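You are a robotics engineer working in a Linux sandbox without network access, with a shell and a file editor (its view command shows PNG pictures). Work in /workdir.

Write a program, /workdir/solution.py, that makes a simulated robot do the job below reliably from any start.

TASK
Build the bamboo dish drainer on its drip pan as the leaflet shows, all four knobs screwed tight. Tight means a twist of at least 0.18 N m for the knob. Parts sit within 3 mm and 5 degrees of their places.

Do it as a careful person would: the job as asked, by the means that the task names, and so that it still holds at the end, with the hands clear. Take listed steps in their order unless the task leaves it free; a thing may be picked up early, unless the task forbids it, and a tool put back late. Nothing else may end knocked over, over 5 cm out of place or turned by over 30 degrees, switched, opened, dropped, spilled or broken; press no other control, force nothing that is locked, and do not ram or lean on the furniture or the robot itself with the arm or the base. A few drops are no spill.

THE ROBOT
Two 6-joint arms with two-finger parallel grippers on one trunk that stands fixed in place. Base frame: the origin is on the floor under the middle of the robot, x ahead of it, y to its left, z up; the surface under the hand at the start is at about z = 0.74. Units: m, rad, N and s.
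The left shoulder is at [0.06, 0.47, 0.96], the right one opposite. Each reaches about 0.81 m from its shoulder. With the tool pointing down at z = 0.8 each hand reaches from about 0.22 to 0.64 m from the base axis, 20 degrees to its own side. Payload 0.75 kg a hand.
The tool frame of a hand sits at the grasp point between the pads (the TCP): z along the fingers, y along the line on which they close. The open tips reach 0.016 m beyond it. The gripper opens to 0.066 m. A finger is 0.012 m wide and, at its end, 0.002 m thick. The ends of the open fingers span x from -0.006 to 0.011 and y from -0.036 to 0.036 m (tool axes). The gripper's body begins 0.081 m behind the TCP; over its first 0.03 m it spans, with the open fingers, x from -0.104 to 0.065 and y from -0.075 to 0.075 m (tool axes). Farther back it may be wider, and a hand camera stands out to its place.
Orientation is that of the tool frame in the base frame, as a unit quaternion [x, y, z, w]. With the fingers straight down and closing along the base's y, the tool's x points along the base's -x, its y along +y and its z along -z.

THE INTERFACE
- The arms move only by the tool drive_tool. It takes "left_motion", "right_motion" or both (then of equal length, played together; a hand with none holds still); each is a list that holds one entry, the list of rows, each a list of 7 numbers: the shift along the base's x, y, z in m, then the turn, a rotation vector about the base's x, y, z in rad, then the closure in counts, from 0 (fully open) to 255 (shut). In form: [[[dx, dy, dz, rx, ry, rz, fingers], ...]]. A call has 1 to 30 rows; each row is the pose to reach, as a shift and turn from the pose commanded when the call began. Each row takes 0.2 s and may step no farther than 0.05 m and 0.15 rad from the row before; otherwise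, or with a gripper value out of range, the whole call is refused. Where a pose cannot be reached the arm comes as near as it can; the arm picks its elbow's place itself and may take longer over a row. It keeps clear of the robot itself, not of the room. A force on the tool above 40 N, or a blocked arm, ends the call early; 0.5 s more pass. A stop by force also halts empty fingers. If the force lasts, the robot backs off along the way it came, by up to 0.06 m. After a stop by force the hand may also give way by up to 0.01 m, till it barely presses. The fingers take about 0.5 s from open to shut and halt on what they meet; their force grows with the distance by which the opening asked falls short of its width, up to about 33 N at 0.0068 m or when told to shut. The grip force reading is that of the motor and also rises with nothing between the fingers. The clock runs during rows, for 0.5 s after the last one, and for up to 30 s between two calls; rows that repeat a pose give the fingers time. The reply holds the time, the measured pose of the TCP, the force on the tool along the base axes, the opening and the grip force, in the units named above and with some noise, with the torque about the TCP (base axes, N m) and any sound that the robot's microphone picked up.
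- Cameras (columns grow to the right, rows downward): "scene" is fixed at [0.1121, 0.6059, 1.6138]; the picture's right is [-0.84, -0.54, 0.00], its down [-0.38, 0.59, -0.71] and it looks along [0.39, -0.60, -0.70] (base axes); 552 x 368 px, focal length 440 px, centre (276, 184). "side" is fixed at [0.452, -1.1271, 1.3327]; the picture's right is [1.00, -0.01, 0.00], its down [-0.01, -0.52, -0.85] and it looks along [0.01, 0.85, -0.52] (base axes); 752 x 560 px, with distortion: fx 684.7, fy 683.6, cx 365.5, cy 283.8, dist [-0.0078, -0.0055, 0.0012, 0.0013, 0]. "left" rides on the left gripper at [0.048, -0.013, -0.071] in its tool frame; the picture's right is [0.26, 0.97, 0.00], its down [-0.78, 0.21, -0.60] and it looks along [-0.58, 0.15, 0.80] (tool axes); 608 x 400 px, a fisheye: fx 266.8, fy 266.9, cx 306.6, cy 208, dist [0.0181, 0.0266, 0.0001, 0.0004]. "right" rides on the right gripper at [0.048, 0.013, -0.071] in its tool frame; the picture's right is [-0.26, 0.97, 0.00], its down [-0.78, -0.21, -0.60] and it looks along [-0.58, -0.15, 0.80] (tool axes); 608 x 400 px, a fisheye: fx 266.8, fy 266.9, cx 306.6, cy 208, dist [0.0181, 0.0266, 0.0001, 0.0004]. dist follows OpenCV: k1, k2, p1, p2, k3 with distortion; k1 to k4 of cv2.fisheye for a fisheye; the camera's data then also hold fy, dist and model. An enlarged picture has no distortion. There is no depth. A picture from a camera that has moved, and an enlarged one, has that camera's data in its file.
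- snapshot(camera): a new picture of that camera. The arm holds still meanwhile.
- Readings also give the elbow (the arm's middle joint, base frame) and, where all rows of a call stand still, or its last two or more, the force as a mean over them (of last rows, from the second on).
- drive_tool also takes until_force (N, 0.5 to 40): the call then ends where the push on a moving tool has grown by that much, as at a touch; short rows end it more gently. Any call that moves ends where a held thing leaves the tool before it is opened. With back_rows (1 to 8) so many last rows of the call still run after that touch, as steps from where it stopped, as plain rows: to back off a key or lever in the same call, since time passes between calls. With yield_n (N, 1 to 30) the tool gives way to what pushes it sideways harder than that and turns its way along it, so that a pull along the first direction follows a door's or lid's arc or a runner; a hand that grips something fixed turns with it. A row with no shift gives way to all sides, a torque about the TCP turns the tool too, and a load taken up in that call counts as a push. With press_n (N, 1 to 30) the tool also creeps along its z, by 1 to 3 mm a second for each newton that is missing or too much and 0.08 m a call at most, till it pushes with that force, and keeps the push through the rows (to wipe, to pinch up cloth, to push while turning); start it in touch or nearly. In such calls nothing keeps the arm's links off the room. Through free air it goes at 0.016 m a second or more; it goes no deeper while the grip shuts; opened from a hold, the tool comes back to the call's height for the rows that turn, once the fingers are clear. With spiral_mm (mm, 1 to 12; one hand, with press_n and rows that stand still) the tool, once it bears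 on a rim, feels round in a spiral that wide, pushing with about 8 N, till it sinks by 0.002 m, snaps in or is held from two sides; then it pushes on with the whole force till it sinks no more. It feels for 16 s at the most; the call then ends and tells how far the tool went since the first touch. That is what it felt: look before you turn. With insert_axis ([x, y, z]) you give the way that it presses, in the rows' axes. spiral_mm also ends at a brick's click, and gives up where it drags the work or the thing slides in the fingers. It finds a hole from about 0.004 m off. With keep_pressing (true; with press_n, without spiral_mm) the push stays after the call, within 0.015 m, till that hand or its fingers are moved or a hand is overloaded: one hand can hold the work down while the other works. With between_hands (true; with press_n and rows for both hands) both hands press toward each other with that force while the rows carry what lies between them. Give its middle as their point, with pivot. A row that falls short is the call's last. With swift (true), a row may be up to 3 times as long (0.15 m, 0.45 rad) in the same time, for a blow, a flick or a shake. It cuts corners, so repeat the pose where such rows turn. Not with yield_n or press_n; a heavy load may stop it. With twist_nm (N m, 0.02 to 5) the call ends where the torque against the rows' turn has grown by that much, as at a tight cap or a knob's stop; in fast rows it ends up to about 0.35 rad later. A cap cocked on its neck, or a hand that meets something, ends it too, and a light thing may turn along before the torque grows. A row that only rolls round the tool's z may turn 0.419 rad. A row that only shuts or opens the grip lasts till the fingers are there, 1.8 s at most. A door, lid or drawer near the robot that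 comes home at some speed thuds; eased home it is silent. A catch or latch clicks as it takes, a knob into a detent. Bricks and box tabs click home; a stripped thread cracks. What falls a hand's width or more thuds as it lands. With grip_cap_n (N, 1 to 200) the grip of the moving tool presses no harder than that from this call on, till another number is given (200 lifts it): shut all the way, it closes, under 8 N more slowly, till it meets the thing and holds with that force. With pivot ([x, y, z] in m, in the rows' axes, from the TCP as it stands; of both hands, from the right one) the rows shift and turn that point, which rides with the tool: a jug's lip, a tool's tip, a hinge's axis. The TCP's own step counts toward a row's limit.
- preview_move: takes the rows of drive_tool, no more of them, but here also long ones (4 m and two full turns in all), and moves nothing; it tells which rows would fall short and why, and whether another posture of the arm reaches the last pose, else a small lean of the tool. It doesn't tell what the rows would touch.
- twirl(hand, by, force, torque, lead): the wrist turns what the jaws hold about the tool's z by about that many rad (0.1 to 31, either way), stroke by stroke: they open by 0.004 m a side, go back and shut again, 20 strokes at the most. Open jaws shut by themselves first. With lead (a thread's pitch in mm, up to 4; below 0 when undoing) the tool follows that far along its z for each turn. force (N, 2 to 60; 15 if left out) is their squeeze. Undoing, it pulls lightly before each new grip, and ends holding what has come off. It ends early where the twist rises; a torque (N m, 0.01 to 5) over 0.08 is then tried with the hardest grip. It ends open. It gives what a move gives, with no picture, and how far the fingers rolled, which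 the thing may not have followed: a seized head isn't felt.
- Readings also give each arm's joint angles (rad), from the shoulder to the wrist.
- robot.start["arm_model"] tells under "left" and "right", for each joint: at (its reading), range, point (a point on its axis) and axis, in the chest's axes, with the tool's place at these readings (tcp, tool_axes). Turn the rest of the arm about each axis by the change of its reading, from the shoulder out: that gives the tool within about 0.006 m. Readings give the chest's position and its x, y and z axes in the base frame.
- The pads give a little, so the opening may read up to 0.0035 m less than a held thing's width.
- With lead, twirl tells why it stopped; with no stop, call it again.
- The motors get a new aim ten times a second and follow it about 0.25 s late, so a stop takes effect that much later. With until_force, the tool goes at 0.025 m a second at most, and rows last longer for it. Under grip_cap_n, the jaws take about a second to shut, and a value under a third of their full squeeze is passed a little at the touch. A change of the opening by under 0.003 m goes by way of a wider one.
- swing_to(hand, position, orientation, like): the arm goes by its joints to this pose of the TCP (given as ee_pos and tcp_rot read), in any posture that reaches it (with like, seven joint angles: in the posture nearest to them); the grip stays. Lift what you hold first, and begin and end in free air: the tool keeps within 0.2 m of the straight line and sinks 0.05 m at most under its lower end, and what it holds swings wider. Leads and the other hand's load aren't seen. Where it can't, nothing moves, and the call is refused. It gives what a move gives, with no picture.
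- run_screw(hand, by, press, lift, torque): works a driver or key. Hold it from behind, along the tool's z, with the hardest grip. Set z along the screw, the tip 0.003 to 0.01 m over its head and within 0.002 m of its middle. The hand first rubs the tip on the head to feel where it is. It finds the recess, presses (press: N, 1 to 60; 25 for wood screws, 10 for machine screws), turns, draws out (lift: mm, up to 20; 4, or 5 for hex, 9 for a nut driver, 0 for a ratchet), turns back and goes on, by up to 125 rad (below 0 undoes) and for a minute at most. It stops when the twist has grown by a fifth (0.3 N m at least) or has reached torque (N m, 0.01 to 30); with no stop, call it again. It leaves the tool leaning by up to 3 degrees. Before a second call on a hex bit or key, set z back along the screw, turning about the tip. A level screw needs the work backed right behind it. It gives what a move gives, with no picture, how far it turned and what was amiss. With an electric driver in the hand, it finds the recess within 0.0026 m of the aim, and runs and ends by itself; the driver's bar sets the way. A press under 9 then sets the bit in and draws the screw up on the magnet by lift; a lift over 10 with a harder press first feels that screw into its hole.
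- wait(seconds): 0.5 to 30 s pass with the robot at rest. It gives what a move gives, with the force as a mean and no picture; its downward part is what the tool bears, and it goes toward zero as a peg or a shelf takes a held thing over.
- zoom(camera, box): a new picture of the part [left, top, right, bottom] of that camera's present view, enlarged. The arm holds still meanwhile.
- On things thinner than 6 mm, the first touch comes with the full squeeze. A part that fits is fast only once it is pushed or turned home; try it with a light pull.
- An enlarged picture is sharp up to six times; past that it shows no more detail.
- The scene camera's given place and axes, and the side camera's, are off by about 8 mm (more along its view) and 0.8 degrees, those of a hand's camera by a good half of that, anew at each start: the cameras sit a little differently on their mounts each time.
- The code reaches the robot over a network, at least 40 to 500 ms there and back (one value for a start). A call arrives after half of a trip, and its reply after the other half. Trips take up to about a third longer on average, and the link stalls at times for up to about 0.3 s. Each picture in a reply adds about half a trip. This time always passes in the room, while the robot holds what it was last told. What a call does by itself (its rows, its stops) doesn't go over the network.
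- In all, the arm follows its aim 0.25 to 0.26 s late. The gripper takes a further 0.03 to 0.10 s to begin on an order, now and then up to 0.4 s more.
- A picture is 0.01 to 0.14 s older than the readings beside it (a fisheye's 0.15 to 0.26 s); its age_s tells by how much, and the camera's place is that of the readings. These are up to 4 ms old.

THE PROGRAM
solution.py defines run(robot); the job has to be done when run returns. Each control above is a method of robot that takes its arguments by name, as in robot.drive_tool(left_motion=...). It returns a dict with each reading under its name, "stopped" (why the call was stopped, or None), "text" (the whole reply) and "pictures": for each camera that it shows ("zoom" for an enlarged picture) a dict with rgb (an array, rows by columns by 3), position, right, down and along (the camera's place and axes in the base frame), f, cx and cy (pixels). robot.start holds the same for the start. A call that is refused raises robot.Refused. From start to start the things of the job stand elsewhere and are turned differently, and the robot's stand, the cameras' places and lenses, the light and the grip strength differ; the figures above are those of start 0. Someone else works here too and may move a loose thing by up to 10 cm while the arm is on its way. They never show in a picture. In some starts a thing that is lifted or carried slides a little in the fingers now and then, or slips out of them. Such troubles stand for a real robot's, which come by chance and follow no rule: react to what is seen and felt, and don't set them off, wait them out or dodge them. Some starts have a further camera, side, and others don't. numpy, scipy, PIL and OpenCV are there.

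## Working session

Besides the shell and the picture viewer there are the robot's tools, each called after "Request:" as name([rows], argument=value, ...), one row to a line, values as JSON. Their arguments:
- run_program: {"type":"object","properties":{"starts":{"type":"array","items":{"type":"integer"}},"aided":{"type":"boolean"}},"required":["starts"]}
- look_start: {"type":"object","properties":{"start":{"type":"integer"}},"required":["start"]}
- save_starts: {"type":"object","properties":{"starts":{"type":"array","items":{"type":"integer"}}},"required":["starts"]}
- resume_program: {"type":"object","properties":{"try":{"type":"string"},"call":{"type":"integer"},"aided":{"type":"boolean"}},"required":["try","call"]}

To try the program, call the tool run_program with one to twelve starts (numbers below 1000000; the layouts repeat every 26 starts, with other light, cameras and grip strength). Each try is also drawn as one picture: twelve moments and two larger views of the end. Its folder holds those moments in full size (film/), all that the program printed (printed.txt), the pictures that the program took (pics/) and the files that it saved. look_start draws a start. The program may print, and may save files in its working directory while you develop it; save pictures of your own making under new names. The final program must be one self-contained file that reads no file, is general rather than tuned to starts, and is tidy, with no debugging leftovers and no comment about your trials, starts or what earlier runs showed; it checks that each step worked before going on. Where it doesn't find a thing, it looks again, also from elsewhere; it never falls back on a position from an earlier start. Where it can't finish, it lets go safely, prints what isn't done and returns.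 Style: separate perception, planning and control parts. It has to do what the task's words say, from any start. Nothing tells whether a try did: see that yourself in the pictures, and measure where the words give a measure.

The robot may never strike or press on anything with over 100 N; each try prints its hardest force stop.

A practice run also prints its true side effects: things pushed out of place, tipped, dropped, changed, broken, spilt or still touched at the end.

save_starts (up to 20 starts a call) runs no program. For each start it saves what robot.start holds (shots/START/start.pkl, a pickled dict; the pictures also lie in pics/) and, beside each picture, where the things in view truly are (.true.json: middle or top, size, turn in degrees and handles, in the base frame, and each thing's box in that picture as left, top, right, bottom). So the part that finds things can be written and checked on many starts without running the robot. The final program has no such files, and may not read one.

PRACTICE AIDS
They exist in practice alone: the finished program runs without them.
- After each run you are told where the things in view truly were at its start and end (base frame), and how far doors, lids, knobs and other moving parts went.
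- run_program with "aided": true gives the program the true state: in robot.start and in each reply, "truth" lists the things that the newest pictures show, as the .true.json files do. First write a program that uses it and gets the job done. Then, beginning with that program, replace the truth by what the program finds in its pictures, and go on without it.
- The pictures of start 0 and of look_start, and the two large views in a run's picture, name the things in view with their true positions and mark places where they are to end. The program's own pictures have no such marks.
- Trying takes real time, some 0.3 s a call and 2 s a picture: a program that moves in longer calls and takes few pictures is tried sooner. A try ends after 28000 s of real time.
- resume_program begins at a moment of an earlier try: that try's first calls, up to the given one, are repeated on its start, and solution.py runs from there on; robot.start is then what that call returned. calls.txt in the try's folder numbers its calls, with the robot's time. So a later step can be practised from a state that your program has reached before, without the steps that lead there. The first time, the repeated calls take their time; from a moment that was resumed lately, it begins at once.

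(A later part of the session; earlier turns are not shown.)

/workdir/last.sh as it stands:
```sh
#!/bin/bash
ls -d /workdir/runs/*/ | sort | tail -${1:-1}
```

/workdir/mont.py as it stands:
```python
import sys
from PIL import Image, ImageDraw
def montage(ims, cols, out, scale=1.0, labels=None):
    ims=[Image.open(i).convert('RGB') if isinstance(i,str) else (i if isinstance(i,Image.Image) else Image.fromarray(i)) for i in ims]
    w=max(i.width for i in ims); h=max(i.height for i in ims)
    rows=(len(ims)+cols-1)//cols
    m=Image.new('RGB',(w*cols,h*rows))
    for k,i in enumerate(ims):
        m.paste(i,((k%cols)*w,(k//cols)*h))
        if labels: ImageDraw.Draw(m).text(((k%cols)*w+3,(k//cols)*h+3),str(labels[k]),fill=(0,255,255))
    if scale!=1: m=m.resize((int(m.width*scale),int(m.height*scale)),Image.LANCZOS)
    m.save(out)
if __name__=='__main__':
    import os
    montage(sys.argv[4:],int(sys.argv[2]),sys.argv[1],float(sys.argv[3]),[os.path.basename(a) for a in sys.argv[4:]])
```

View /workdir/pics/m1.png

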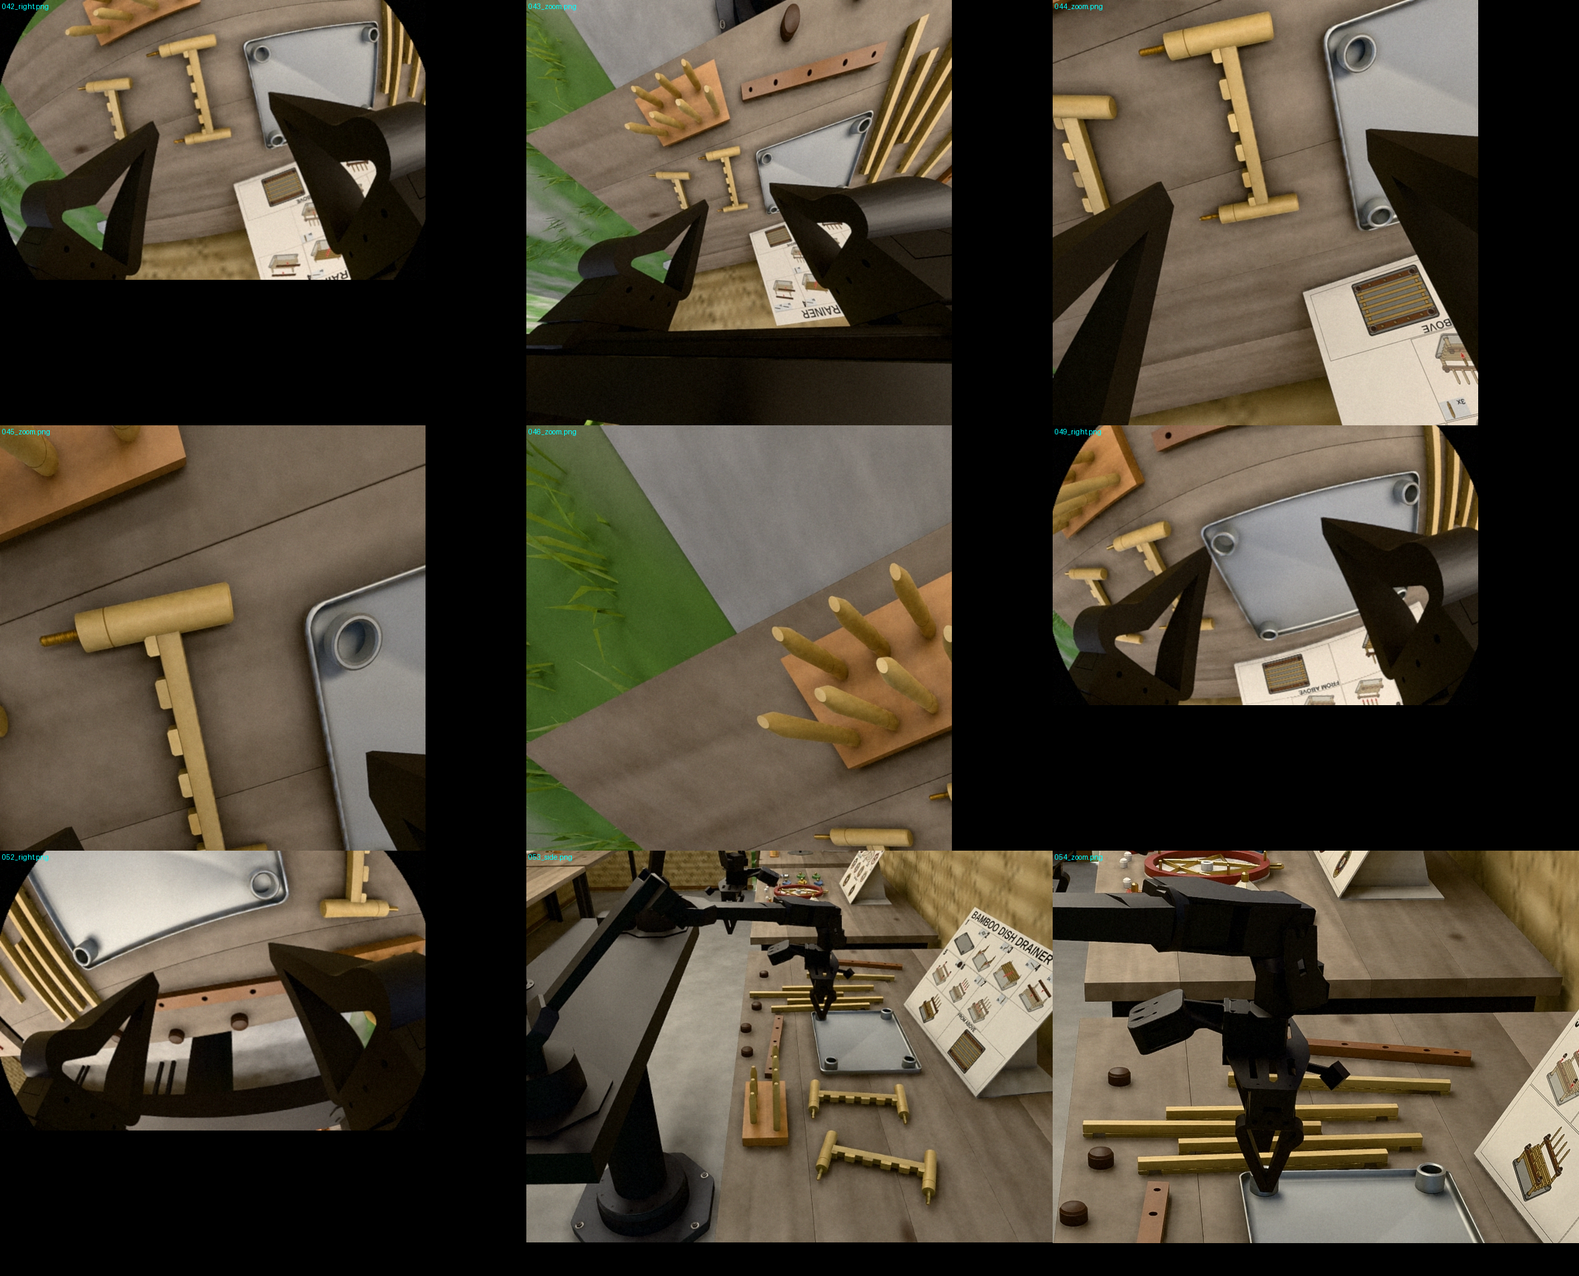

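```bash
mkdir -p /workdir/dev; cd /workdir; cat > dev/base.py <<'EOF'
import numpy as np, cv2, pickle, time, os
from scipy.spatial.transform import Rotation as Rot
np.set_printoptions(precision=4,suppress=True,linewidth=170)
SH={'left':np.array([.06,.47,.96]),'right':np.array([.06,-.47,.96])}
def rv(v): return Rot.from_rotvec(v).as_matrix()
def logR(R): return Rot.from_matrix(R).as_rotvec()
def Rx(a): return rv([a,0,0])
def Ry(a): return rv([0,a,0])
def Rz(a): return rv([0,0,a])
def pose(R=np.eye(3),p=(0,0,0)):
    T=np.eye(4);T[:3,:3]=R;T[:3,3]=p;return T
def inv(T): return pose(T[:3,:3].T,-T[:3,:3].T@T[:3,3])
def app(T,p): return np.asarray(p)@T[:3,:3].T+T[:3,3]
DOWN=Ry(np.pi)
TOOL=.1997
def chain(h,q):
    R1=Rz(q[0]);R2=R1@Ry(q[1]);e=SH[h]+R2@[.06,0,.3];R3=R2@Ry(q[2]);w=e+R3@[0,0,.3]
    R4=R3@Rz(q[3]);R5=R4@Ry(q[4]);R6=R5@Rz(q[5])
    return pose(R6,w+R6@[0,0,TOOL]),np.array([SH[h],SH[h],e,w,w,w]),np.array([R1[:,2],R2[:,1],R3[:,1],R4[:,2],R5[:,1],R6[:,2]])
def fk(h,q): return chain(h,q)[0]
def ik(h,T):
    w=T[:3,3]-TOOL*T[:3,2]-SH[h];a=np.arctan2(w[1],w[0]);r=np.hypot(*w[:2]);d=np.hypot(r,w[2])
    L1=np.hypot(.06,.3);o=np.arctan2(.06,.3)
    c=(d*d-L1*L1-.09)/(2*L1*.3)
    if abs(c)>1: return None
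    b=np.arccos(c);s=np.arctan2(r,w[2])-np.arctan2(.3*np.sin(b),L1+.3*np.cos(b))
    M=(Rz(a)@Ry(s+b)).T@T[:3,:3]
    return np.array([a,s-o,b+o,np.arctan2(M[1,2],M[0,2]),np.arccos(np.clip(M[2,2],-1,1)),np.arctan2(M[2,1],-M[2,0])])
def jq(h,r):
    q=np.array(r[h+'_joint angles'])[[0,1,3,4,5,6]]
    return q*([-1,1,1,-1,1,-1] if h=='left' else 1)
def rpose(h,r): return pose(Rot.from_quat(r[h+'_tcp_rot']).as_matrix(),r[h+'_ee_pos'])
def campose(p):
    u,_,v=np.linalg.svd(np.array([p['right'],p['down'],p['along']]).T);return pose(u@v,p['position'])
def toolR(yaw=0,tilt=0,az=0):
    """fingers lean by tilt toward azimuth az"""
    return rv(np.array([np.sin(az),-np.cos(az),0])*tilt)@Rz(yaw)@DOWN
class Bot:
    def __init__(s,robot):
        s.robot=robot;s.last=robot.start;s.log=[('start',{},robot.start)];s.g={'left':0,'right':0};s.n=0
    def call(s,name,**k):
        t=time.time();r=getattr(s.robot,name)(**k);r['real']=time.time()-t;s.n+=1
        if 'time' in r: s.last=r
        s.log.append((name,k,r));return r
    def T(s,h): return rpose(h,s.last)
    def swing(s,h,p,R):
        q=ik(h,pose(R,p));k={}
        if q is not None:
            q=q*([-1,1,1,-1,1,-1] if h=='left' else 1);k['like']=[float(x) for x in np.insert(q,2,0)]
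        return s.call('swing_to',hand=h,position=[float(x) for x in p],orientation=[float(x) for x in Rot.from_matrix(R).as_quat()],**k)
    def rows(s,h,rows,**k):
        rows=[[float(x) for x in r[:6]]+[int(r[6]) if len(r)>6 else s.g[h]] for r in rows];s.g[h]=rows[-1][6]
        return s.call('drive_tool',**{h+'_motion':[rows]},**k)
    def shift(s,h,d,w=(0,0,0),step=.03,hold=0,**k):
        v=np.r_[d,w];n=int(max(1,np.ceil(np.linalg.norm(d)/step),np.ceil(np.linalg.norm(w)/.12)))
        return s.rows(h,[v*min(1,(i+1)/n) for i in range(n+hold)],**k)
    def go(s,h,p,R=None,**k):
        T=s.T(h);return s.shift(h,np.array(p)-T[:3,3],np.zeros(3) if R is None else logR(R@T[:3,:3].T),**k)
    def grip(s,h,g,n=2,**k): return s.rows(h,[[0]*6+[g]]*n,**k)
    def zoom(s,c,box): return s.call('zoom',camera=c,box=[int(b) for b in box])
    def snap(s,c): return s.call('snapshot',camera=c)
    def zoomat(s,c,P,half):
        p=s.robot.start['pictures'][c];x=app(inv(campose(p)),P);u=p['f']*x[:2]/x[2]+[p['cx'],p['cy']];r=p['f']*half/x[2]
        return s.zoom(c,[u[0]-r,u[1]-r*.7,u[0]+r,u[1]+r*.7])
    def show(s,h,tag=''):
        r=s.last;ex=[l for l in r['text'].split('\n') if not l.startswith(('left_','right_','chest','time','left joints','right joints'))]
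        print(s.n,tag,r['time'],r[h+'_ee_pos'],r[h+'_tcp_rot'],r[h+'_force'],r[h+'_torque'],r[h+'_finger_gap'],r[h+'_grasp_force'],r['stopped'],ex)
    def save(s): pickle.dump(s.log,open('log.pkl','wb'))
EOF
cat > solution.py <<'EOF'
import sys; sys.path.insert(0,'/workdir/dev')
from base import *
def run(robot):
    b=Bot(robot);rng=np.random.default_rng(0)
    try:
        for h,sg in(('right',-1),('left',1)):
            o='left' if h=='right' else 'right'
            b.swing(o,[.35,-sg*.5,1.05],DOWN)
            n=0
            while n<30:
                p=np.array([rng.uniform(.4,.62),sg*rng.uniform(0.02,.4 if h=='right' else .3),rng.uniform(.9,1.02)])
                az=np.arctan2(*(p-SH[h])[1::-1])
                R=toolR(az+rng.uniform(-1,1)*(1.3 if n<22 else 2.8),rng.uniform(0,.6)*(n%2),az+rng.uniform(-1.5,1.5))
                q=ik(h,pose(R,p))
                if q is None or q[2]<.5 or q[1]>1.15 or abs(q[5])>2.9: continue
                try: b.swing(h,p,R)
                except robot.Refused as e: print(e); continue
                b.call('wait',seconds=.5)
                b.zoom(h,[110,10,500,390]);n+=1
    finally: b.save()
    print(sum(r['real'] for n,k,r in b.log[1:] if n=='zoom'),sum(r['real'] for n,k,r in b.log[1:] if n!='zoom'))
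EOF
```

```text
(no output)
```

Request:
run_program(starts=[0,3,21], aided=true)

```text
start 0: the program ran to its end; ended at 239 s after 182 calls; force stops 0; side effects: none; picture: runs/005_start0/film.png
truly, at the start (base frame, m): drip pan middle [0.656, -0.14, 0.753], turned -90.0 degrees; end frame middle [0.61, -0.385, 0.75], turned -97.0 degrees; end frame middle [0.614, -0.557, 0.75], turned -108.0 degrees; slat middle [0.574, 0.032, 0.748], turned 2.0 degrees; slat middle [0.618, 0.072, 0.748], turned 1.0 degrees; slat middle [0.512, 0.115, 0.748], turned -2.0 degrees; slat middle [0.606, 0.154, 0.748], turned 0.0 degrees; slat middle [0.683, 0.239, 0.748], turned -7.0 degrees; four-peg rail middle [0.732, 0.346, 0.747], turned 166.0 degrees; long peg middle [0.45, -0.345, 0.803], turned -89.0 degrees; long peg middle [0.451, -0.387, 0.803], turned -89.0 degrees; long peg middle [0.451, -0.429, 0.803], turned -89.0 degrees; long peg middle [0.451, -0.471, 0.803], turned -89.0 degrees; three-peg rail middle [0.45, -0.154, 0.747], turned -95.0 degrees; short peg middle [0.408, -0.367, 0.786], turned -89.0 degrees; short peg middle [0.409, -0.409, 0.786], turned -89.0 degrees
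truly, at the end (base frame, m): drip pan middle [0.656, -0.14, 0.753], turned -90.0 degrees; end frame middle [0.61, -0.385, 0.75], turned -97.0 degrees; end frame middle [0.614, -0.557, 0.75], turned -108.0 degrees; slat middle [0.574, 0.032, 0.748], turned 2.0 degrees; slat middle [0.618, 0.072, 0.748], turned 1.0 degrees; slat middle [0.512, 0.115, 0.748], turned -2.0 degrees; slat middle [0.606, 0.154, 0.748], turned 0.0 degrees; slat middle [0.683, 0.239, 0.748], turned -7.0 degrees; four-peg rail middle [0.732, 0.346, 0.747], turned 166.0 degrees; long peg middle [0.45, -0.345, 0.803], turned -89.0 degrees; long peg middle [0.451, -0.387, 0.803], turned -89.0 degrees; long peg middle [0.451, -0.429, 0.803], turned -89.0 degrees; long peg middle [0.451, -0.471, 0.803], turned -89.0 degrees; three-peg rail middle [0.45, -0.154, 0.747], turned -95.0 degrees; short peg middle [0.408, -0.367, 0.786], turned -89.0 degrees; short peg middle [0.409, -0.409, 0.786], turned -89.0 degrees
77.77854800224304 106.40392780303955

start 3: the program ran to its end; ended at 234 s after 182 calls; force stops 0; side effects: none; picture: runs/005_start3/film.png
truly, at the start (base frame, m): drip pan middle [0.561, -0.089, 0.753], turned -87.0 degrees; end frame middle [0.595, -0.334, 0.75], turned -81.0 degrees; end frame middle [0.613, -0.491, 0.75], turned -86.0 degrees; slat middle [0.536, 0.083, 0.748], turned 1.0 degrees; slat middle [0.582, 0.122, 0.748], turned 3.0 degrees; slat middle [0.55, 0.162, 0.748], turned 0.0 degrees; slat middle [0.629, 0.207, 0.748], turned -3.0 degrees; slat middle [0.55, 0.246, 0.748], turned 0.0 degrees; four-peg rail middle [0.611, 0.433, 0.747], turned 178.0 degrees; long peg middle [0.419, -0.317, 0.803], turned -77.0 degrees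; long peg middle [0.428, -0.358, 0.803], turned -77.0 degrees; long peg middle [0.438, -0.399, 0.803], turned -77.0 degrees; long peg middle [0.447, -0.44, 0.803], turned -77.0 degrees; three-peg rail middle [0.398, -0.085, 0.747], turned -90.0 degrees; short peg middle [0.383, -0.347, 0.786], turned -77.0 degrees; short peg middle [0.392, -0.388, 0.786], turned -77.0 degrees
truly, at the end (base frame, m): drip pan middle [0.561, -0.089, 0.753], turned -87.0 degrees; end frame middle [0.595, -0.334, 0.75], turned -81.0 degrees; end frame middle [0.613, -0.491, 0.75], turned -86.0 degrees; slat middle [0.536, 0.083, 0.748], turned 1.0 degrees; slat middle [0.582, 0.122, 0.748], turned 3.0 degrees; slat middle [0.55, 0.162, 0.748], turned 0.0 degrees; slat middle [0.629, 0.207, 0.748], turned -3.0 degrees; slat middle [0.55, 0.246, 0.748], turned 0.0 degrees; four-peg rail middle [0.611, 0.433, 0.747], turned 178.0 degrees; long peg middle [0.419, -0.317, 0.803], turned -77.0 degrees; long peg middle [0.428, -0.358, 0.803], turned -77.0 degrees; long peg middle [0.438, -0.399, 0.803], turned -77.0 degrees; long peg middle [0.447, -0.44, 0.803], turned -77.0 degrees; three-peg rail middle [0.398, -0.085, 0.747], turned -90.0 degrees; short peg middle [0.383, -0.347, 0.786], turned -77.0 degrees; short peg middle [0.392, -0.388, 0.786], turned -77.0 degrees
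73.73627305030823 106.07957339286804

start 21: the program ran to its end; ended at 195 s after 182 calls; force stops 0; side effects: none; picture: runs/005_start21/film.png
truly, at the start (base frame, m): drip pan middle [0.61, -0.117, 0.753], turned -87.0 degrees; end frame middle [0.59, -0.345, 0.75], turned -94.0 degrees; end frame middle [0.668, -0.521, 0.75], turned -113.0 degrees; slat middle [0.616, 0.068, 0.748], turned 4.0 degrees; slat middle [0.544, 0.121, 0.748], turned -1.0 degrees; slat middle [0.61, 0.159, 0.748], turned -3.0 degrees; slat middle [0.632, 0.207, 0.748], turned 176.0 degrees; slat middle [0.561, 0.359, 0.748], turned -160.0 degrees; four-peg rail middle [0.58, 0.262, 0.747], turned -2.0 degrees; long peg middle [0.416, -0.344, 0.803], turned -86.0 degrees; long peg middle [0.419, -0.386, 0.803], turned -86.0 degrees; long peg middle [0.422, -0.428, 0.803], turned -86.0 degrees; long peg middle [0.425, -0.47, 0.803], turned -86.0 degrees; three-peg rail middle [0.434, -0.163, 0.747], turned -88.0 degrees; short peg middle [0.376, -0.368, 0.786], turned -86.0 degrees; short peg middle [0.379, -0.41, 0.786], turned -86.0 degrees
truly, at the end (base frame, m): drip pan middle [0.61, -0.117, 0.753], turned -87.0 degrees; end frame middle [0.59, -0.345, 0.75], turned -94.0 degrees; end frame middle [0.668, -0.521, 0.75], turned -113.0 degrees; slat middle [0.616, 0.068, 0.748], turned 4.0 degrees; slat middle [0.544, 0.121, 0.748], turned -1.0 degrees; slat middle [0.61, 0.159, 0.748], turned -3.0 degrees; slat middle [0.632, 0.207, 0.748], turned 176.0 degrees; slat middle [0.561, 0.359, 0.748], turned -160.0 degrees; four-peg rail middle [0.58, 0.262, 0.747], turned -2.0 degrees; long peg middle [0.416, -0.344, 0.803], turned -86.0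 degrees; long peg middle [0.419, -0.386, 0.803], turned -86.0 degrees; long peg middle [0.422, -0.428, 0.803], turned -86.0 degrees; long peg middle [0.425, -0.47, 0.803], turned -86.0 degrees; three-peg rail middle [0.434, -0.163, 0.747], turned -88.0 degrees; short peg middle [0.376, -0.368, 0.786], turned -86.0 degrees; short peg middle [0.379, -0.41, 0.786], turned -86.0 degrees
71.89236116409302 92.49389338493347
```

```bash
cd /workdir; ls -la --time-style=full-iso runs/*/log.pkl runs/*/solution.py; D=$(./last.sh); python3 mont.py pics/m1.png 6 0.45 $(ls $D/pics/*zoom.png | awk 'NR%5==0')
```

```text
-rw-r--r-- 1 agent agent      834 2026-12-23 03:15:44.348423756 +0000 runs/001_start0/solution.py
-rw-r--r-- 1 agent agent     1954 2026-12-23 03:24:13.995925945 +0000 runs/004_start0/solution.py
-rw-r--r-- 1 agent agent 70554394 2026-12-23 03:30:11.186942277 +0000 runs/005_start0/log.pkl
-rw-r--r-- 1 agent agent     1037 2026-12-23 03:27:06.054883113 +0000 runs/005_start0/solution.py
-rw-r--r-- 1 agent agent 70554194 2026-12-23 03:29:52.986943094 +0000 runs/005_start21/log.pkl
-rw-r--r-- 1 agent agent     1037 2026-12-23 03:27:07.707689261 +0000 runs/005_start21/solution.py
-rw-r--r-- 1 agent agent 70554045 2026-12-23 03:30:08.190942411 +0000 runs/005_start3/log.pkl
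-rw-r--r-- 1 agent agent     1037 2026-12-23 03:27:07.538665675 +0000 runs/005_start3/solution.py
```

View /workdir/pics/m1.png

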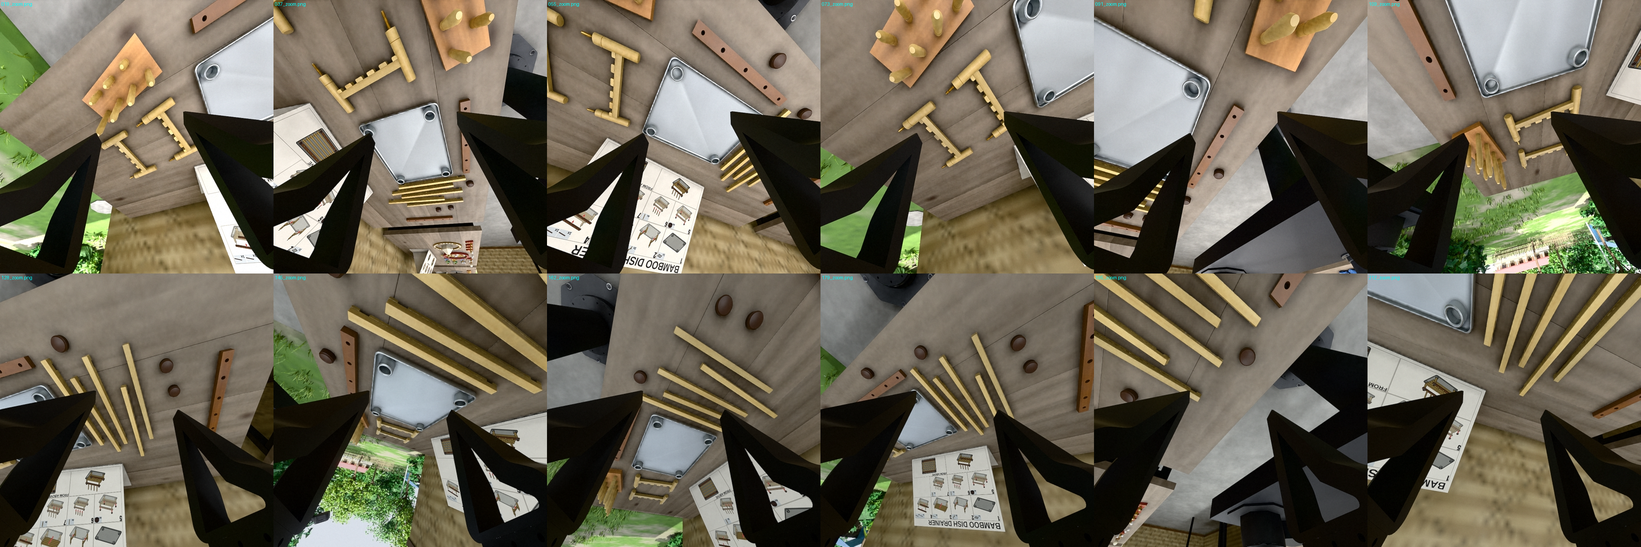

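```bash
cd /workdir; cat > solution.py <<'EOF'
import sys; sys.path.insert(0,'/workdir/dev')
from base import *
def run(robot):
    b=Bot(robot);h='right'
    try:
        s=np.array([.571,-.256,.76])
        b.swing(h,s+[0,0,.2],toolR(0));b.show(h)
        b.go(h,s+[0,0,.05],toolR(0));b.show(h)
        b.go(h,s+[0,0,.05],toolR(0));b.show(h)
        b.zoom(h,[160,10,450,300]); b.zoomat('side',s+[0,0,.03],.1)
        b.go(h,s+[0,0,.012],toolR(0),until_force=12);b.show(h)
        b.zoom(h,[160,10,450,300]); b.zoomat('side',s+[0,0,.03],.1)
        b.grip(h,255);b.show(h,'grip')
        b.shift(h,[0,0,.03],step=.005,hold=3);b.show(h,'up')
        b.zoomat('side',s+[0.05,0.1,.03],.2)
        b.shift(h,[0,0,-.03],step=.005,hold=3);b.show(h,'down')
        for i in range(3):
            b.shift(h,[-.023,0,0],step=.005);b.show(h,'drag')
        b.zoomat('side',s+[0.05,0.1,.03],.2)
        b.grip(h,0);b.shift(h,[0,0,.15])
        for g in (60,120,180,220,255): b.grip(h,g);b.show(h,g);b.zoom(h,[160,10,450,300])
    finally: b.save()
EOF
```

```text
(no output)
```

Request:
run_program(starts=[0], aided=true)

```text
start 0: the program ran to its end; ended at 36 s after 28 calls; force stops 0; side effects: none; picture: runs/006_start0/film.png
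truly, at the start (base frame, m): drip pan middle [0.656, -0.14, 0.753], turned -90.0 degrees; end frame middle [0.61, -0.385, 0.75], turned -97.0 degrees; end frame middle [0.614, -0.557, 0.75], turned -108.0 degrees; slat middle [0.574, 0.032, 0.748], turned 2.0 degrees; slat middle [0.618, 0.072, 0.748], turned 1.0 degrees; slat middle [0.512, 0.115, 0.748], turned -2.0 degrees; slat middle [0.606, 0.154, 0.748], turned 0.0 degrees; slat middle [0.683, 0.239, 0.748], turned -7.0 degrees; four-peg rail middle [0.732, 0.346, 0.747], turned 166.0 degrees; long peg middle [0.45, -0.345, 0.803], turned -89.0 degrees; long peg middle [0.451, -0.387, 0.803], turned -89.0 degrees; long peg middle [0.451, -0.429, 0.803], turned -89.0 degrees; long peg middle [0.451, -0.471, 0.803], turned -89.0 degrees; three-peg rail middle [0.45, -0.154, 0.747], turned -95.0 degrees; short peg middle [0.408, -0.367, 0.786], turned -89.0 degrees; short peg middle [0.409, -0.409, 0.786], turned -89.0 degrees
truly, at the end (base frame, m): drip pan middle [0.601, -0.151, 0.753], turned -93.0 degrees; end frame middle [0.61, -0.385, 0.75], turned -97.0 degrees; end frame middle [0.614, -0.557, 0.75], turned -108.0 degrees; slat middle [0.574, 0.032, 0.748], turned 2.0 degrees; slat middle [0.618, 0.072, 0.748], turned 1.0 degrees; slat middle [0.512, 0.115, 0.748], turned -2.0 degrees; slat middle [0.606, 0.154, 0.748], turned 0.0 degrees; slat middle [0.683, 0.239, 0.748], turned -7.0 degrees; four-peg rail middle [0.732, 0.346, 0.747], turned 166.0 degrees; long peg middle [0.45, -0.345, 0.803], turned -89.0 degrees; long peg middle [0.451, -0.387, 0.803], turned -89.0 degrees; long peg middle [0.451, -0.429, 0.803], turned -89.0 degrees; long peg middle [0.451, -0.471, 0.803], turned -89.0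 degrees; three-peg rail middle [0.45, -0.154, 0.747], turned -95.0 degrees; short peg middle [0.408, -0.367, 0.786], turned -89.0 degrees; short peg middle [0.409, -0.409, 0.786], turned -89.0 degrees
1  1.8 [0.5693, -0.2587, 0.9516] [0.0, 1.0, -0.005, -0.008] [-10.1, -4.4, -3.2] [-0.02, -0.13, 0.01] 0.066 0.0 None []
2  3.7 [0.5734, -0.2565, 0.814] [0.0, 1.0, -0.001, 0.003] [1.4, 0.9, 2.3] [-0.1, 0.13, 0.0] 0.066 0.0 None []
3  4.7 [0.5701, -0.256, 0.8061] [0.002, 1.0, 0.003, -0.001] [3.4, 0.9, 0.4] [-0.09, 0.13, 0.05] 0.066 0.1 None []
6  8.1 [0.57, -0.2558, 0.7762] [0.0, 1.0, 0.003, 0.001] [0.6, 0.9, 1.9] [-0.12, 0.17, 0.0] 0.066 0.1 None []
9 grip 10.6 [0.5696, -0.2555, 0.7751] [0.002, 1.0, 0.001, 0.001] [-5.0, -2.1, 4.9] [-0.02, -0.23, -0.08] 0.0292 33.6 None []
10 up 13.2 [0.5599, -0.2595, 0.7766] [0.007, 1.0, -0.01, -0.024] [3.3, 1.4, -9.1] [-0.04, -0.06, -0.14] 0.0292 33.2 None []
12 down 16.4 [0.5673, -0.2572, 0.7753] [0.002, 1.0, -0.004, -0.005] [-4.5, -2.9, 6.8] [-0.31, 0.23, -0.02] 0.0292 33.1 None []
13 drag 18.2 [0.5532, -0.2591, 0.775] [0.01, 1.0, 0.002, 0.005] [12.5, 3.2, 5.5] [-0.25, 0.15, -0.18] 0.029 33.2 None []
14 drag 20.1 [0.5301, -0.2608, 0.7748] [0.012, 1.0, 0.0, 0.003] [9.9, 2.7, 3.8] [-0.29, 0.12, -0.2] 0.029 33.0 None []
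15 drag 21.9 [0.5072, -0.2606, 0.7745] [0.012, 1.0, 0.0, 0.003] [10.7, 3.4, 3.8] [-0.33, 0.13, -0.2] 0.029 33.0 None []
19 60 27.2 [0.4968, -0.2552, 0.911] [-0.002, 1.0, -0.007, -0.013] [-0.2, 0.3, -2.5] [0.0, -0.18, -0.02] 0.05 0.1 None []
21 120 29.2 [0.4969, -0.2548, 0.9115] [-0.002, 1.0, -0.006, -0.013] [0.2, 0.1, -3.2] [0.03, -0.13, 0.03] 0.035 0.0 None []
23 180 31.1 [0.4971, -0.2551, 0.9126] [-0.002, 1.0, -0.006, -0.011] [0.9, 1.5, -1.6] [0.03, -0.06, 0.0] 0.019 0.1 None []
25 220 33.1 [0.4961, -0.2556, 0.9137] [-0.003, 1.0, -0.007, -0.014] [-0.6, -1.4, -2.2] [0.0, -0.17, -0.02] 0.01 0.1 None []
27 255 35.1 [0.4964, -0.2551, 0.9141] [-0.003, 1.0, -0.006, -0.013] [2.2, 2.4, -1.7] [-0.1, 0.07, 0.02] 0.0 25.7 None []
```

```bash
cd /workdir; D=$(./last.sh); head -4 $D/printed.txt; python3 mont.py pics/m1.png 4 0.55 $(ls $D/pics/*zoom.png)
```

```text
1  1.8 [0.5693, -0.2587, 0.9516] [0.0, 1.0, -0.005, -0.008] [-10.1, -4.4, -3.2] [-0.02, -0.13, 0.01] 0.066 0.0 None []
2  3.7 [0.5734, -0.2565, 0.814] [0.0, 1.0, -0.001, 0.003] [1.4, 0.9, 2.3] [-0.1, 0.13, 0.0] 0.066 0.0 None []
3  4.7 [0.5701, -0.256, 0.8061] [0.002, 1.0, 0.003, -0.001] [3.4, 0.9, 0.4] [-0.09, 0.13, 0.05] 0.066 0.1 None []
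6  8.1 [0.57, -0.2558, 0.7762] [0.0, 1.0, 0.003, 0.001] [0.6, 0.9, 1.9] [-0.12, 0.17, 0.0] 0.066 0.1 None []
```

View /workdir/pics/m1.png

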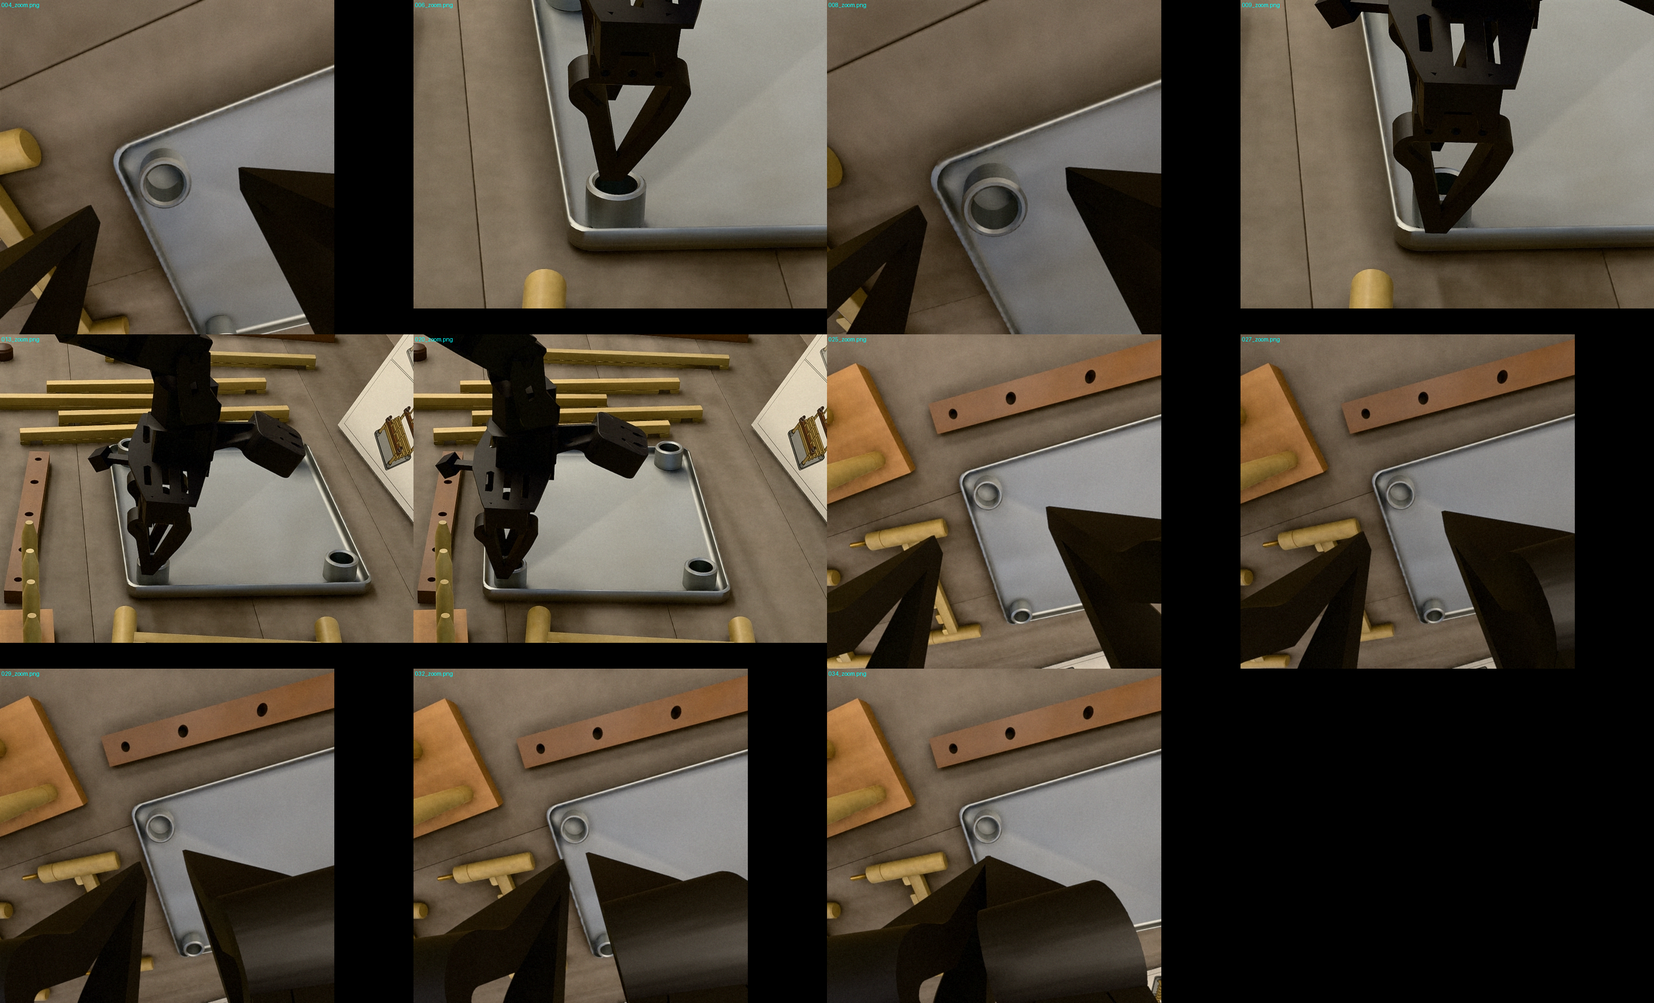

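```bash
cd /workdir; cat >> dev/base.py <<'EOF'
def fish(p,x):
    r=np.hypot(x[0],x[1]);t=np.arctan2(r,x[2]);k=p['dist'];d=t*(1+k[0]*t**2+k[1]*t**4+k[2]*t**6+k[3]*t**8)
    return np.array([p['f']*d*x[0]/r+p['cx'],p['fy']*d*x[1]/r+p['cy']])
def handzoom(b,h,P,half):
    s=b.robot.start;p=s['pictures'][h];C=b.T(h)@inv(rpose(h,s))@campose(p);x=app(inv(C),P);u=fish(p,x);r=p['f']*half/np.linalg.norm(x)
    return b.zoom(h,[max(0,u[0]-r),max(0,u[1]-r),min(608,u[0]+r),min(400,u[1]+r)])
EOF
cat > solution.py <<'EOF'
import sys; sys.path.insert(0,'/workdir/dev')
from base import *
def run(robot):
    b=Bot(robot);h='right'
    try:
        def look(h,P,half,z=.9,off=(0.03,0),R=DOWN):
            b.swing(h,[P[0]+off[0],P[1]+off[1],z],R);b.call('wait',seconds=.5)
            for hf in np.atleast_1d(half): handzoom(b,h,P,hf)
        look(h,[.61,-.385,.75],.1,.95,(0,0))
        handzoom(b,h,[.55,-.385,.75],.06)
        look(h,[.45,-.154,.754],.14,.93,(0.02,0))
        handzoom(b,h,[.44,-.25,.754],.045)
        handzoom(b,h,[.385,-.19,.754],.035)
        h='left'
        look(h,[.66,.36,.754],.17,.95,(-.05,0))
        look(h,[.40,.115,.748],.04,.80,(0,0.085),toolR(-np.pi/2,.5,-np.pi/2))
        handzoom(b,h,[.41,.06,.75],.035)
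        b.swing(h,[.4,.3,1.],DOWN)
        b.zoomat('side',[.385,-.19,.75],.03)
        b.zoomat('side',[.43,-.41,.8],.09)
        b.zoomat('side',[.571,-.256,.75],.05)
        b.swing('right',[.62,-.16,1.0],toolR(0,.7,0));b.call('wait',seconds=.5)
        b.zoom('right',[110,0,500,300])
        b.zoom('right',[180,0,400,160])
    finally: b.save()
EOF
```

```text
(no output)
```

Request:
run_program(starts=[0], aided=true)

```text
start 0: the program ran to its end; ended at 25 s after 24 calls; force stops 0; side effects: none; picture: runs/007_start0/film.png
truly, at the start (base frame, m): drip pan middle [0.656, -0.14, 0.753], turned -90.0 degrees; end frame middle [0.61, -0.385, 0.75], turned -97.0 degrees; end frame middle [0.614, -0.557, 0.75], turned -108.0 degrees; slat middle [0.574, 0.032, 0.748], turned 2.0 degrees; slat middle [0.618, 0.072, 0.748], turned 1.0 degrees; slat middle [0.512, 0.115, 0.748], turned -2.0 degrees; slat middle [0.606, 0.154, 0.748], turned 0.0 degrees; slat middle [0.683, 0.239, 0.748], turned -7.0 degrees; four-peg rail middle [0.732, 0.346, 0.747], turned 166.0 degrees; long peg middle [0.45, -0.345, 0.803], turned -89.0 degrees; long peg middle [0.451, -0.387, 0.803], turned -89.0 degrees; long peg middle [0.451, -0.429, 0.803], turned -89.0 degrees; long peg middle [0.451, -0.471, 0.803], turned -89.0 degrees; three-peg rail middle [0.45, -0.154, 0.747], turned -95.0 degrees; short peg middle [0.408, -0.367, 0.786], turned -89.0 degrees; short peg middle [0.409, -0.409, 0.786], turned -89.0 degrees
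truly, at the end (base frame, m): drip pan middle [0.656, -0.14, 0.753], turned -90.0 degrees; end frame middle [0.61, -0.385, 0.75], turned -97.0 degrees; end frame middle [0.614, -0.557, 0.75], turned -108.0 degrees; slat middle [0.574, 0.032, 0.748], turned 2.0 degrees; slat middle [0.618, 0.072, 0.748], turned 1.0 degrees; slat middle [0.512, 0.115, 0.748], turned -2.0 degrees; slat middle [0.606, 0.154, 0.748], turned 0.0 degrees; slat middle [0.683, 0.239, 0.748], turned -7.0 degrees; four-peg rail middle [0.732, 0.346, 0.747], turned 166.0 degrees; long peg middle [0.45, -0.345, 0.803], turned -89.0 degrees; long peg middle [0.451, -0.387, 0.803], turned -89.0 degrees; long peg middle [0.451, -0.429, 0.803], turned -89.0 degrees; long peg middle [0.451, -0.471, 0.803], turned -89.0 degrees; three-peg rail middle [0.45, -0.154, 0.747], turned -95.0 degrees; short peg middle [0.408, -0.367, 0.786], turned -89.0 degrees; short peg middle [0.409, -0.409, 0.786], turned -89.0 degrees
```

```bash
cd /workdir; D=$(./last.sh); python3 mont.py pics/m1.png 4 0.62 $(ls $D/pics/*zoom.png)
```

```text
(no output)
```

View /workdir/pics/m1.png

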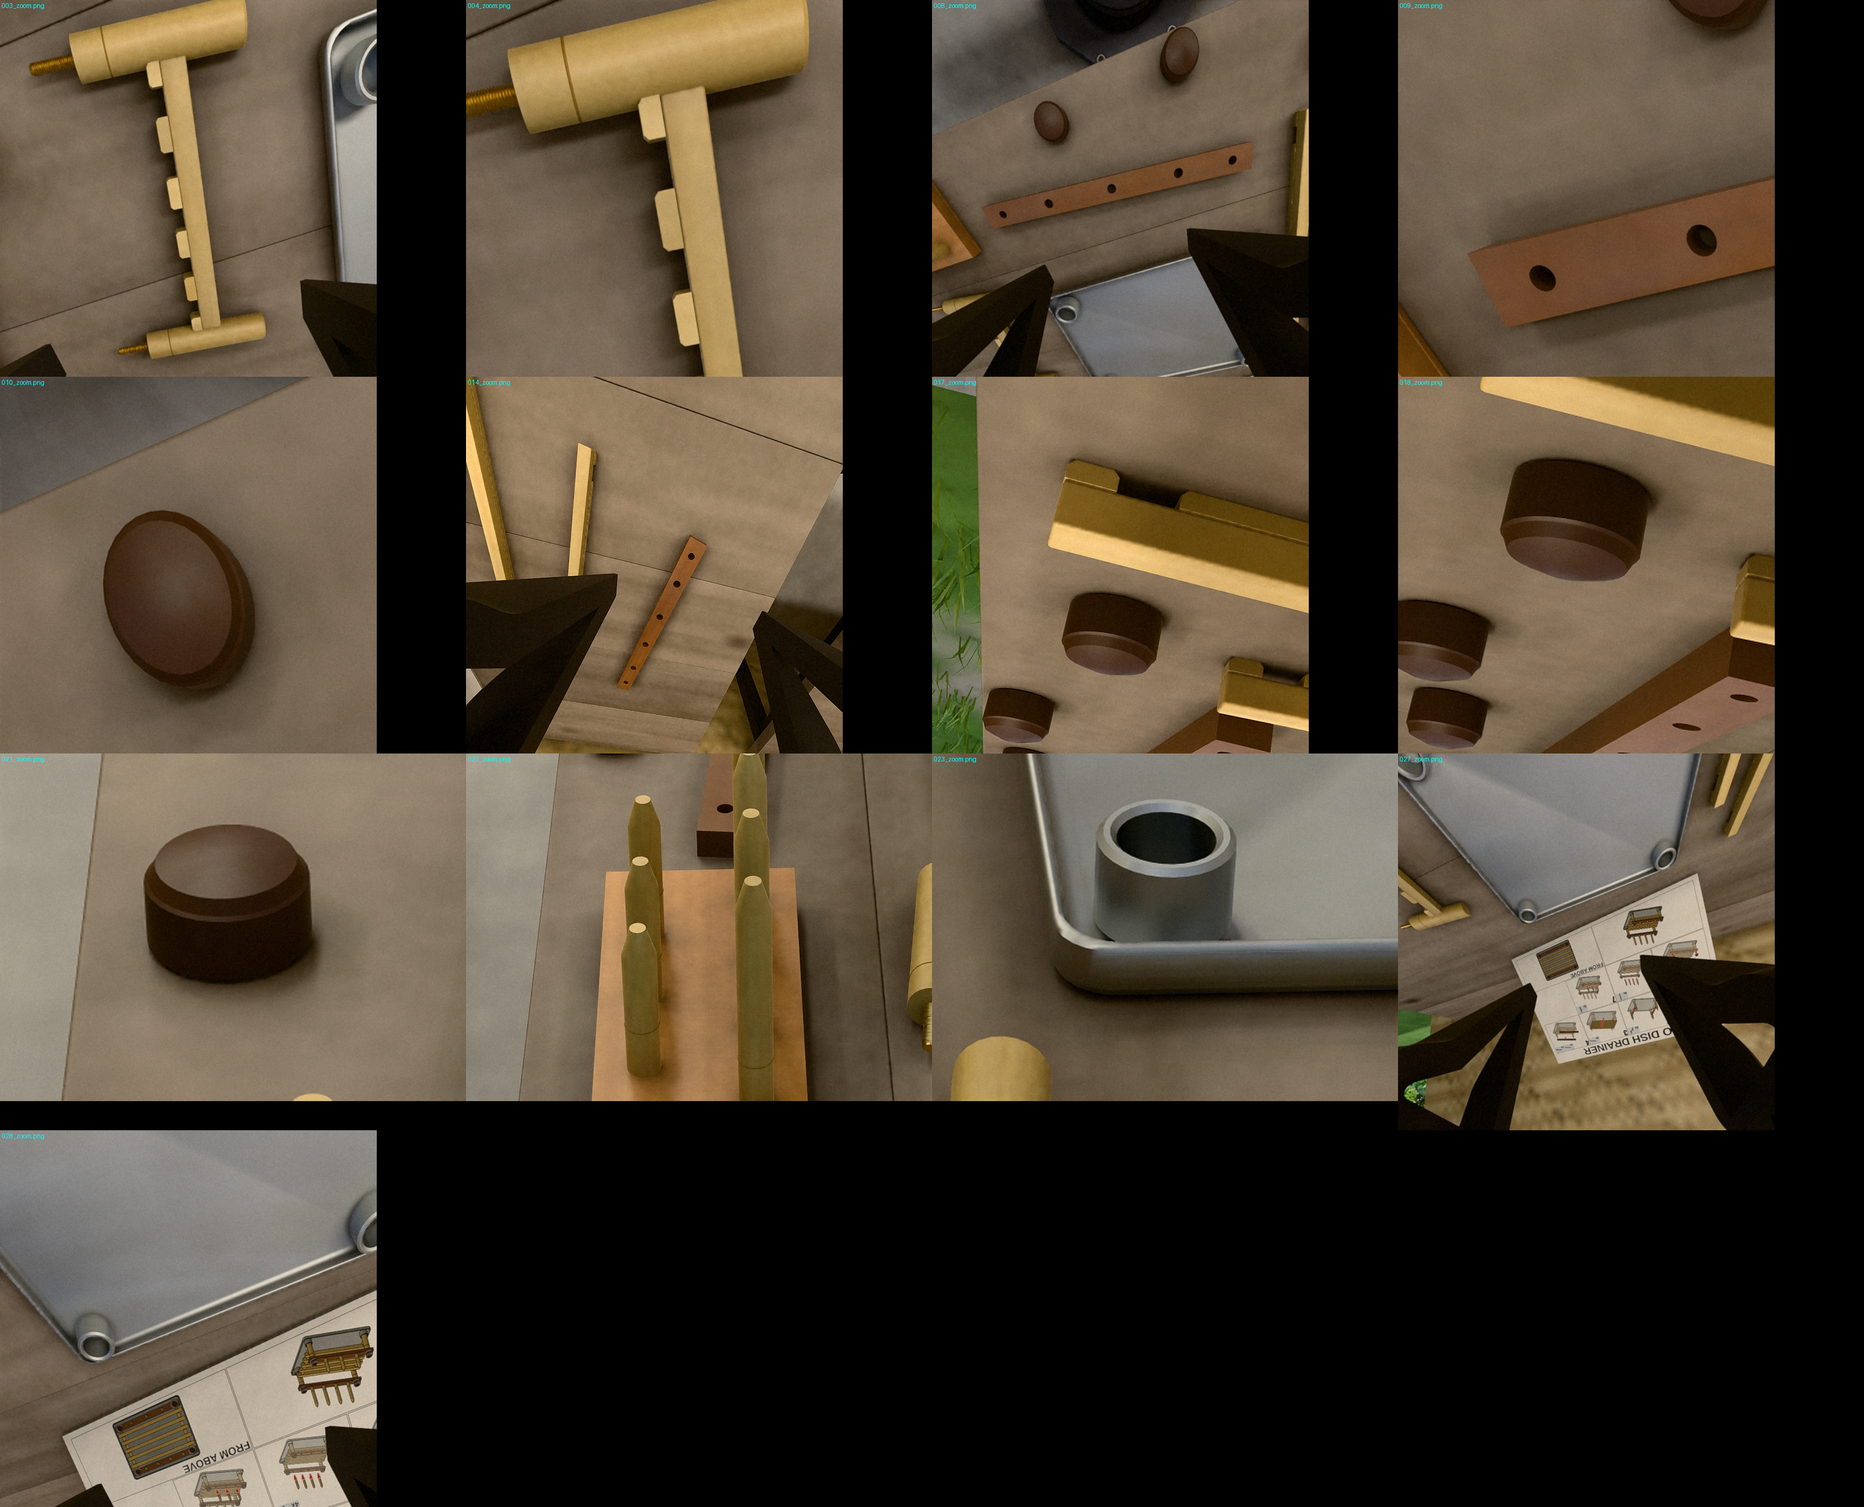

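```bash
cd /workdir
cat > dev/chroma.py <<'EOF'
import pickle,numpy as np,cv2,sys
sys.path.insert(0,'/workdir')
from mont import montage
ims=[];lab=[]
for i in [0,1,3,6,9,12,19,21,22,27]:
    s=pickle.load(open(f'shots/{i}/start.pkl','rb'))
    for c in('left','right'):
        im=cv2.GaussianBlur(s['pictures'][c]['rgb'].astype(np.float32),(0,0),1)
        L=np.log(im+4);m=im.max(2)>45
        a=(L[...,0]-L[...,1])[m];b=(L[...,1]-L[...,2])[m]
        H=np.histogram2d(b,a,bins=(200,150),range=((-.4,1.6),(-.3,1.2)))[0]
        col=np.stack([np.histogram2d(b,a,bins=(200,150),range=((-.4,1.6),(-.3,1.2)),weights=im[...,k][m])[0] for k in range(3)],-1)/(H[...,None]+1e-6)
        w=np.clip(np.log1p(H)/4,0,1)[...,None];o=np.clip(col*1.2*w,0,255).astype(np.uint8).copy()
        o[40::20,::3]=90;o[::3,10::20]=90;o[40]=160;o[:,30]=160
        ims.append(np.hstack([cv2.resize(s['pictures'][c]['rgb'],(260,200)),o]));lab.append(f'{i}{c}')
montage(ims,4,'pics/m1.png',1,lab)
EOF
python3 dev/chroma.py
```

```text
(no output)
```

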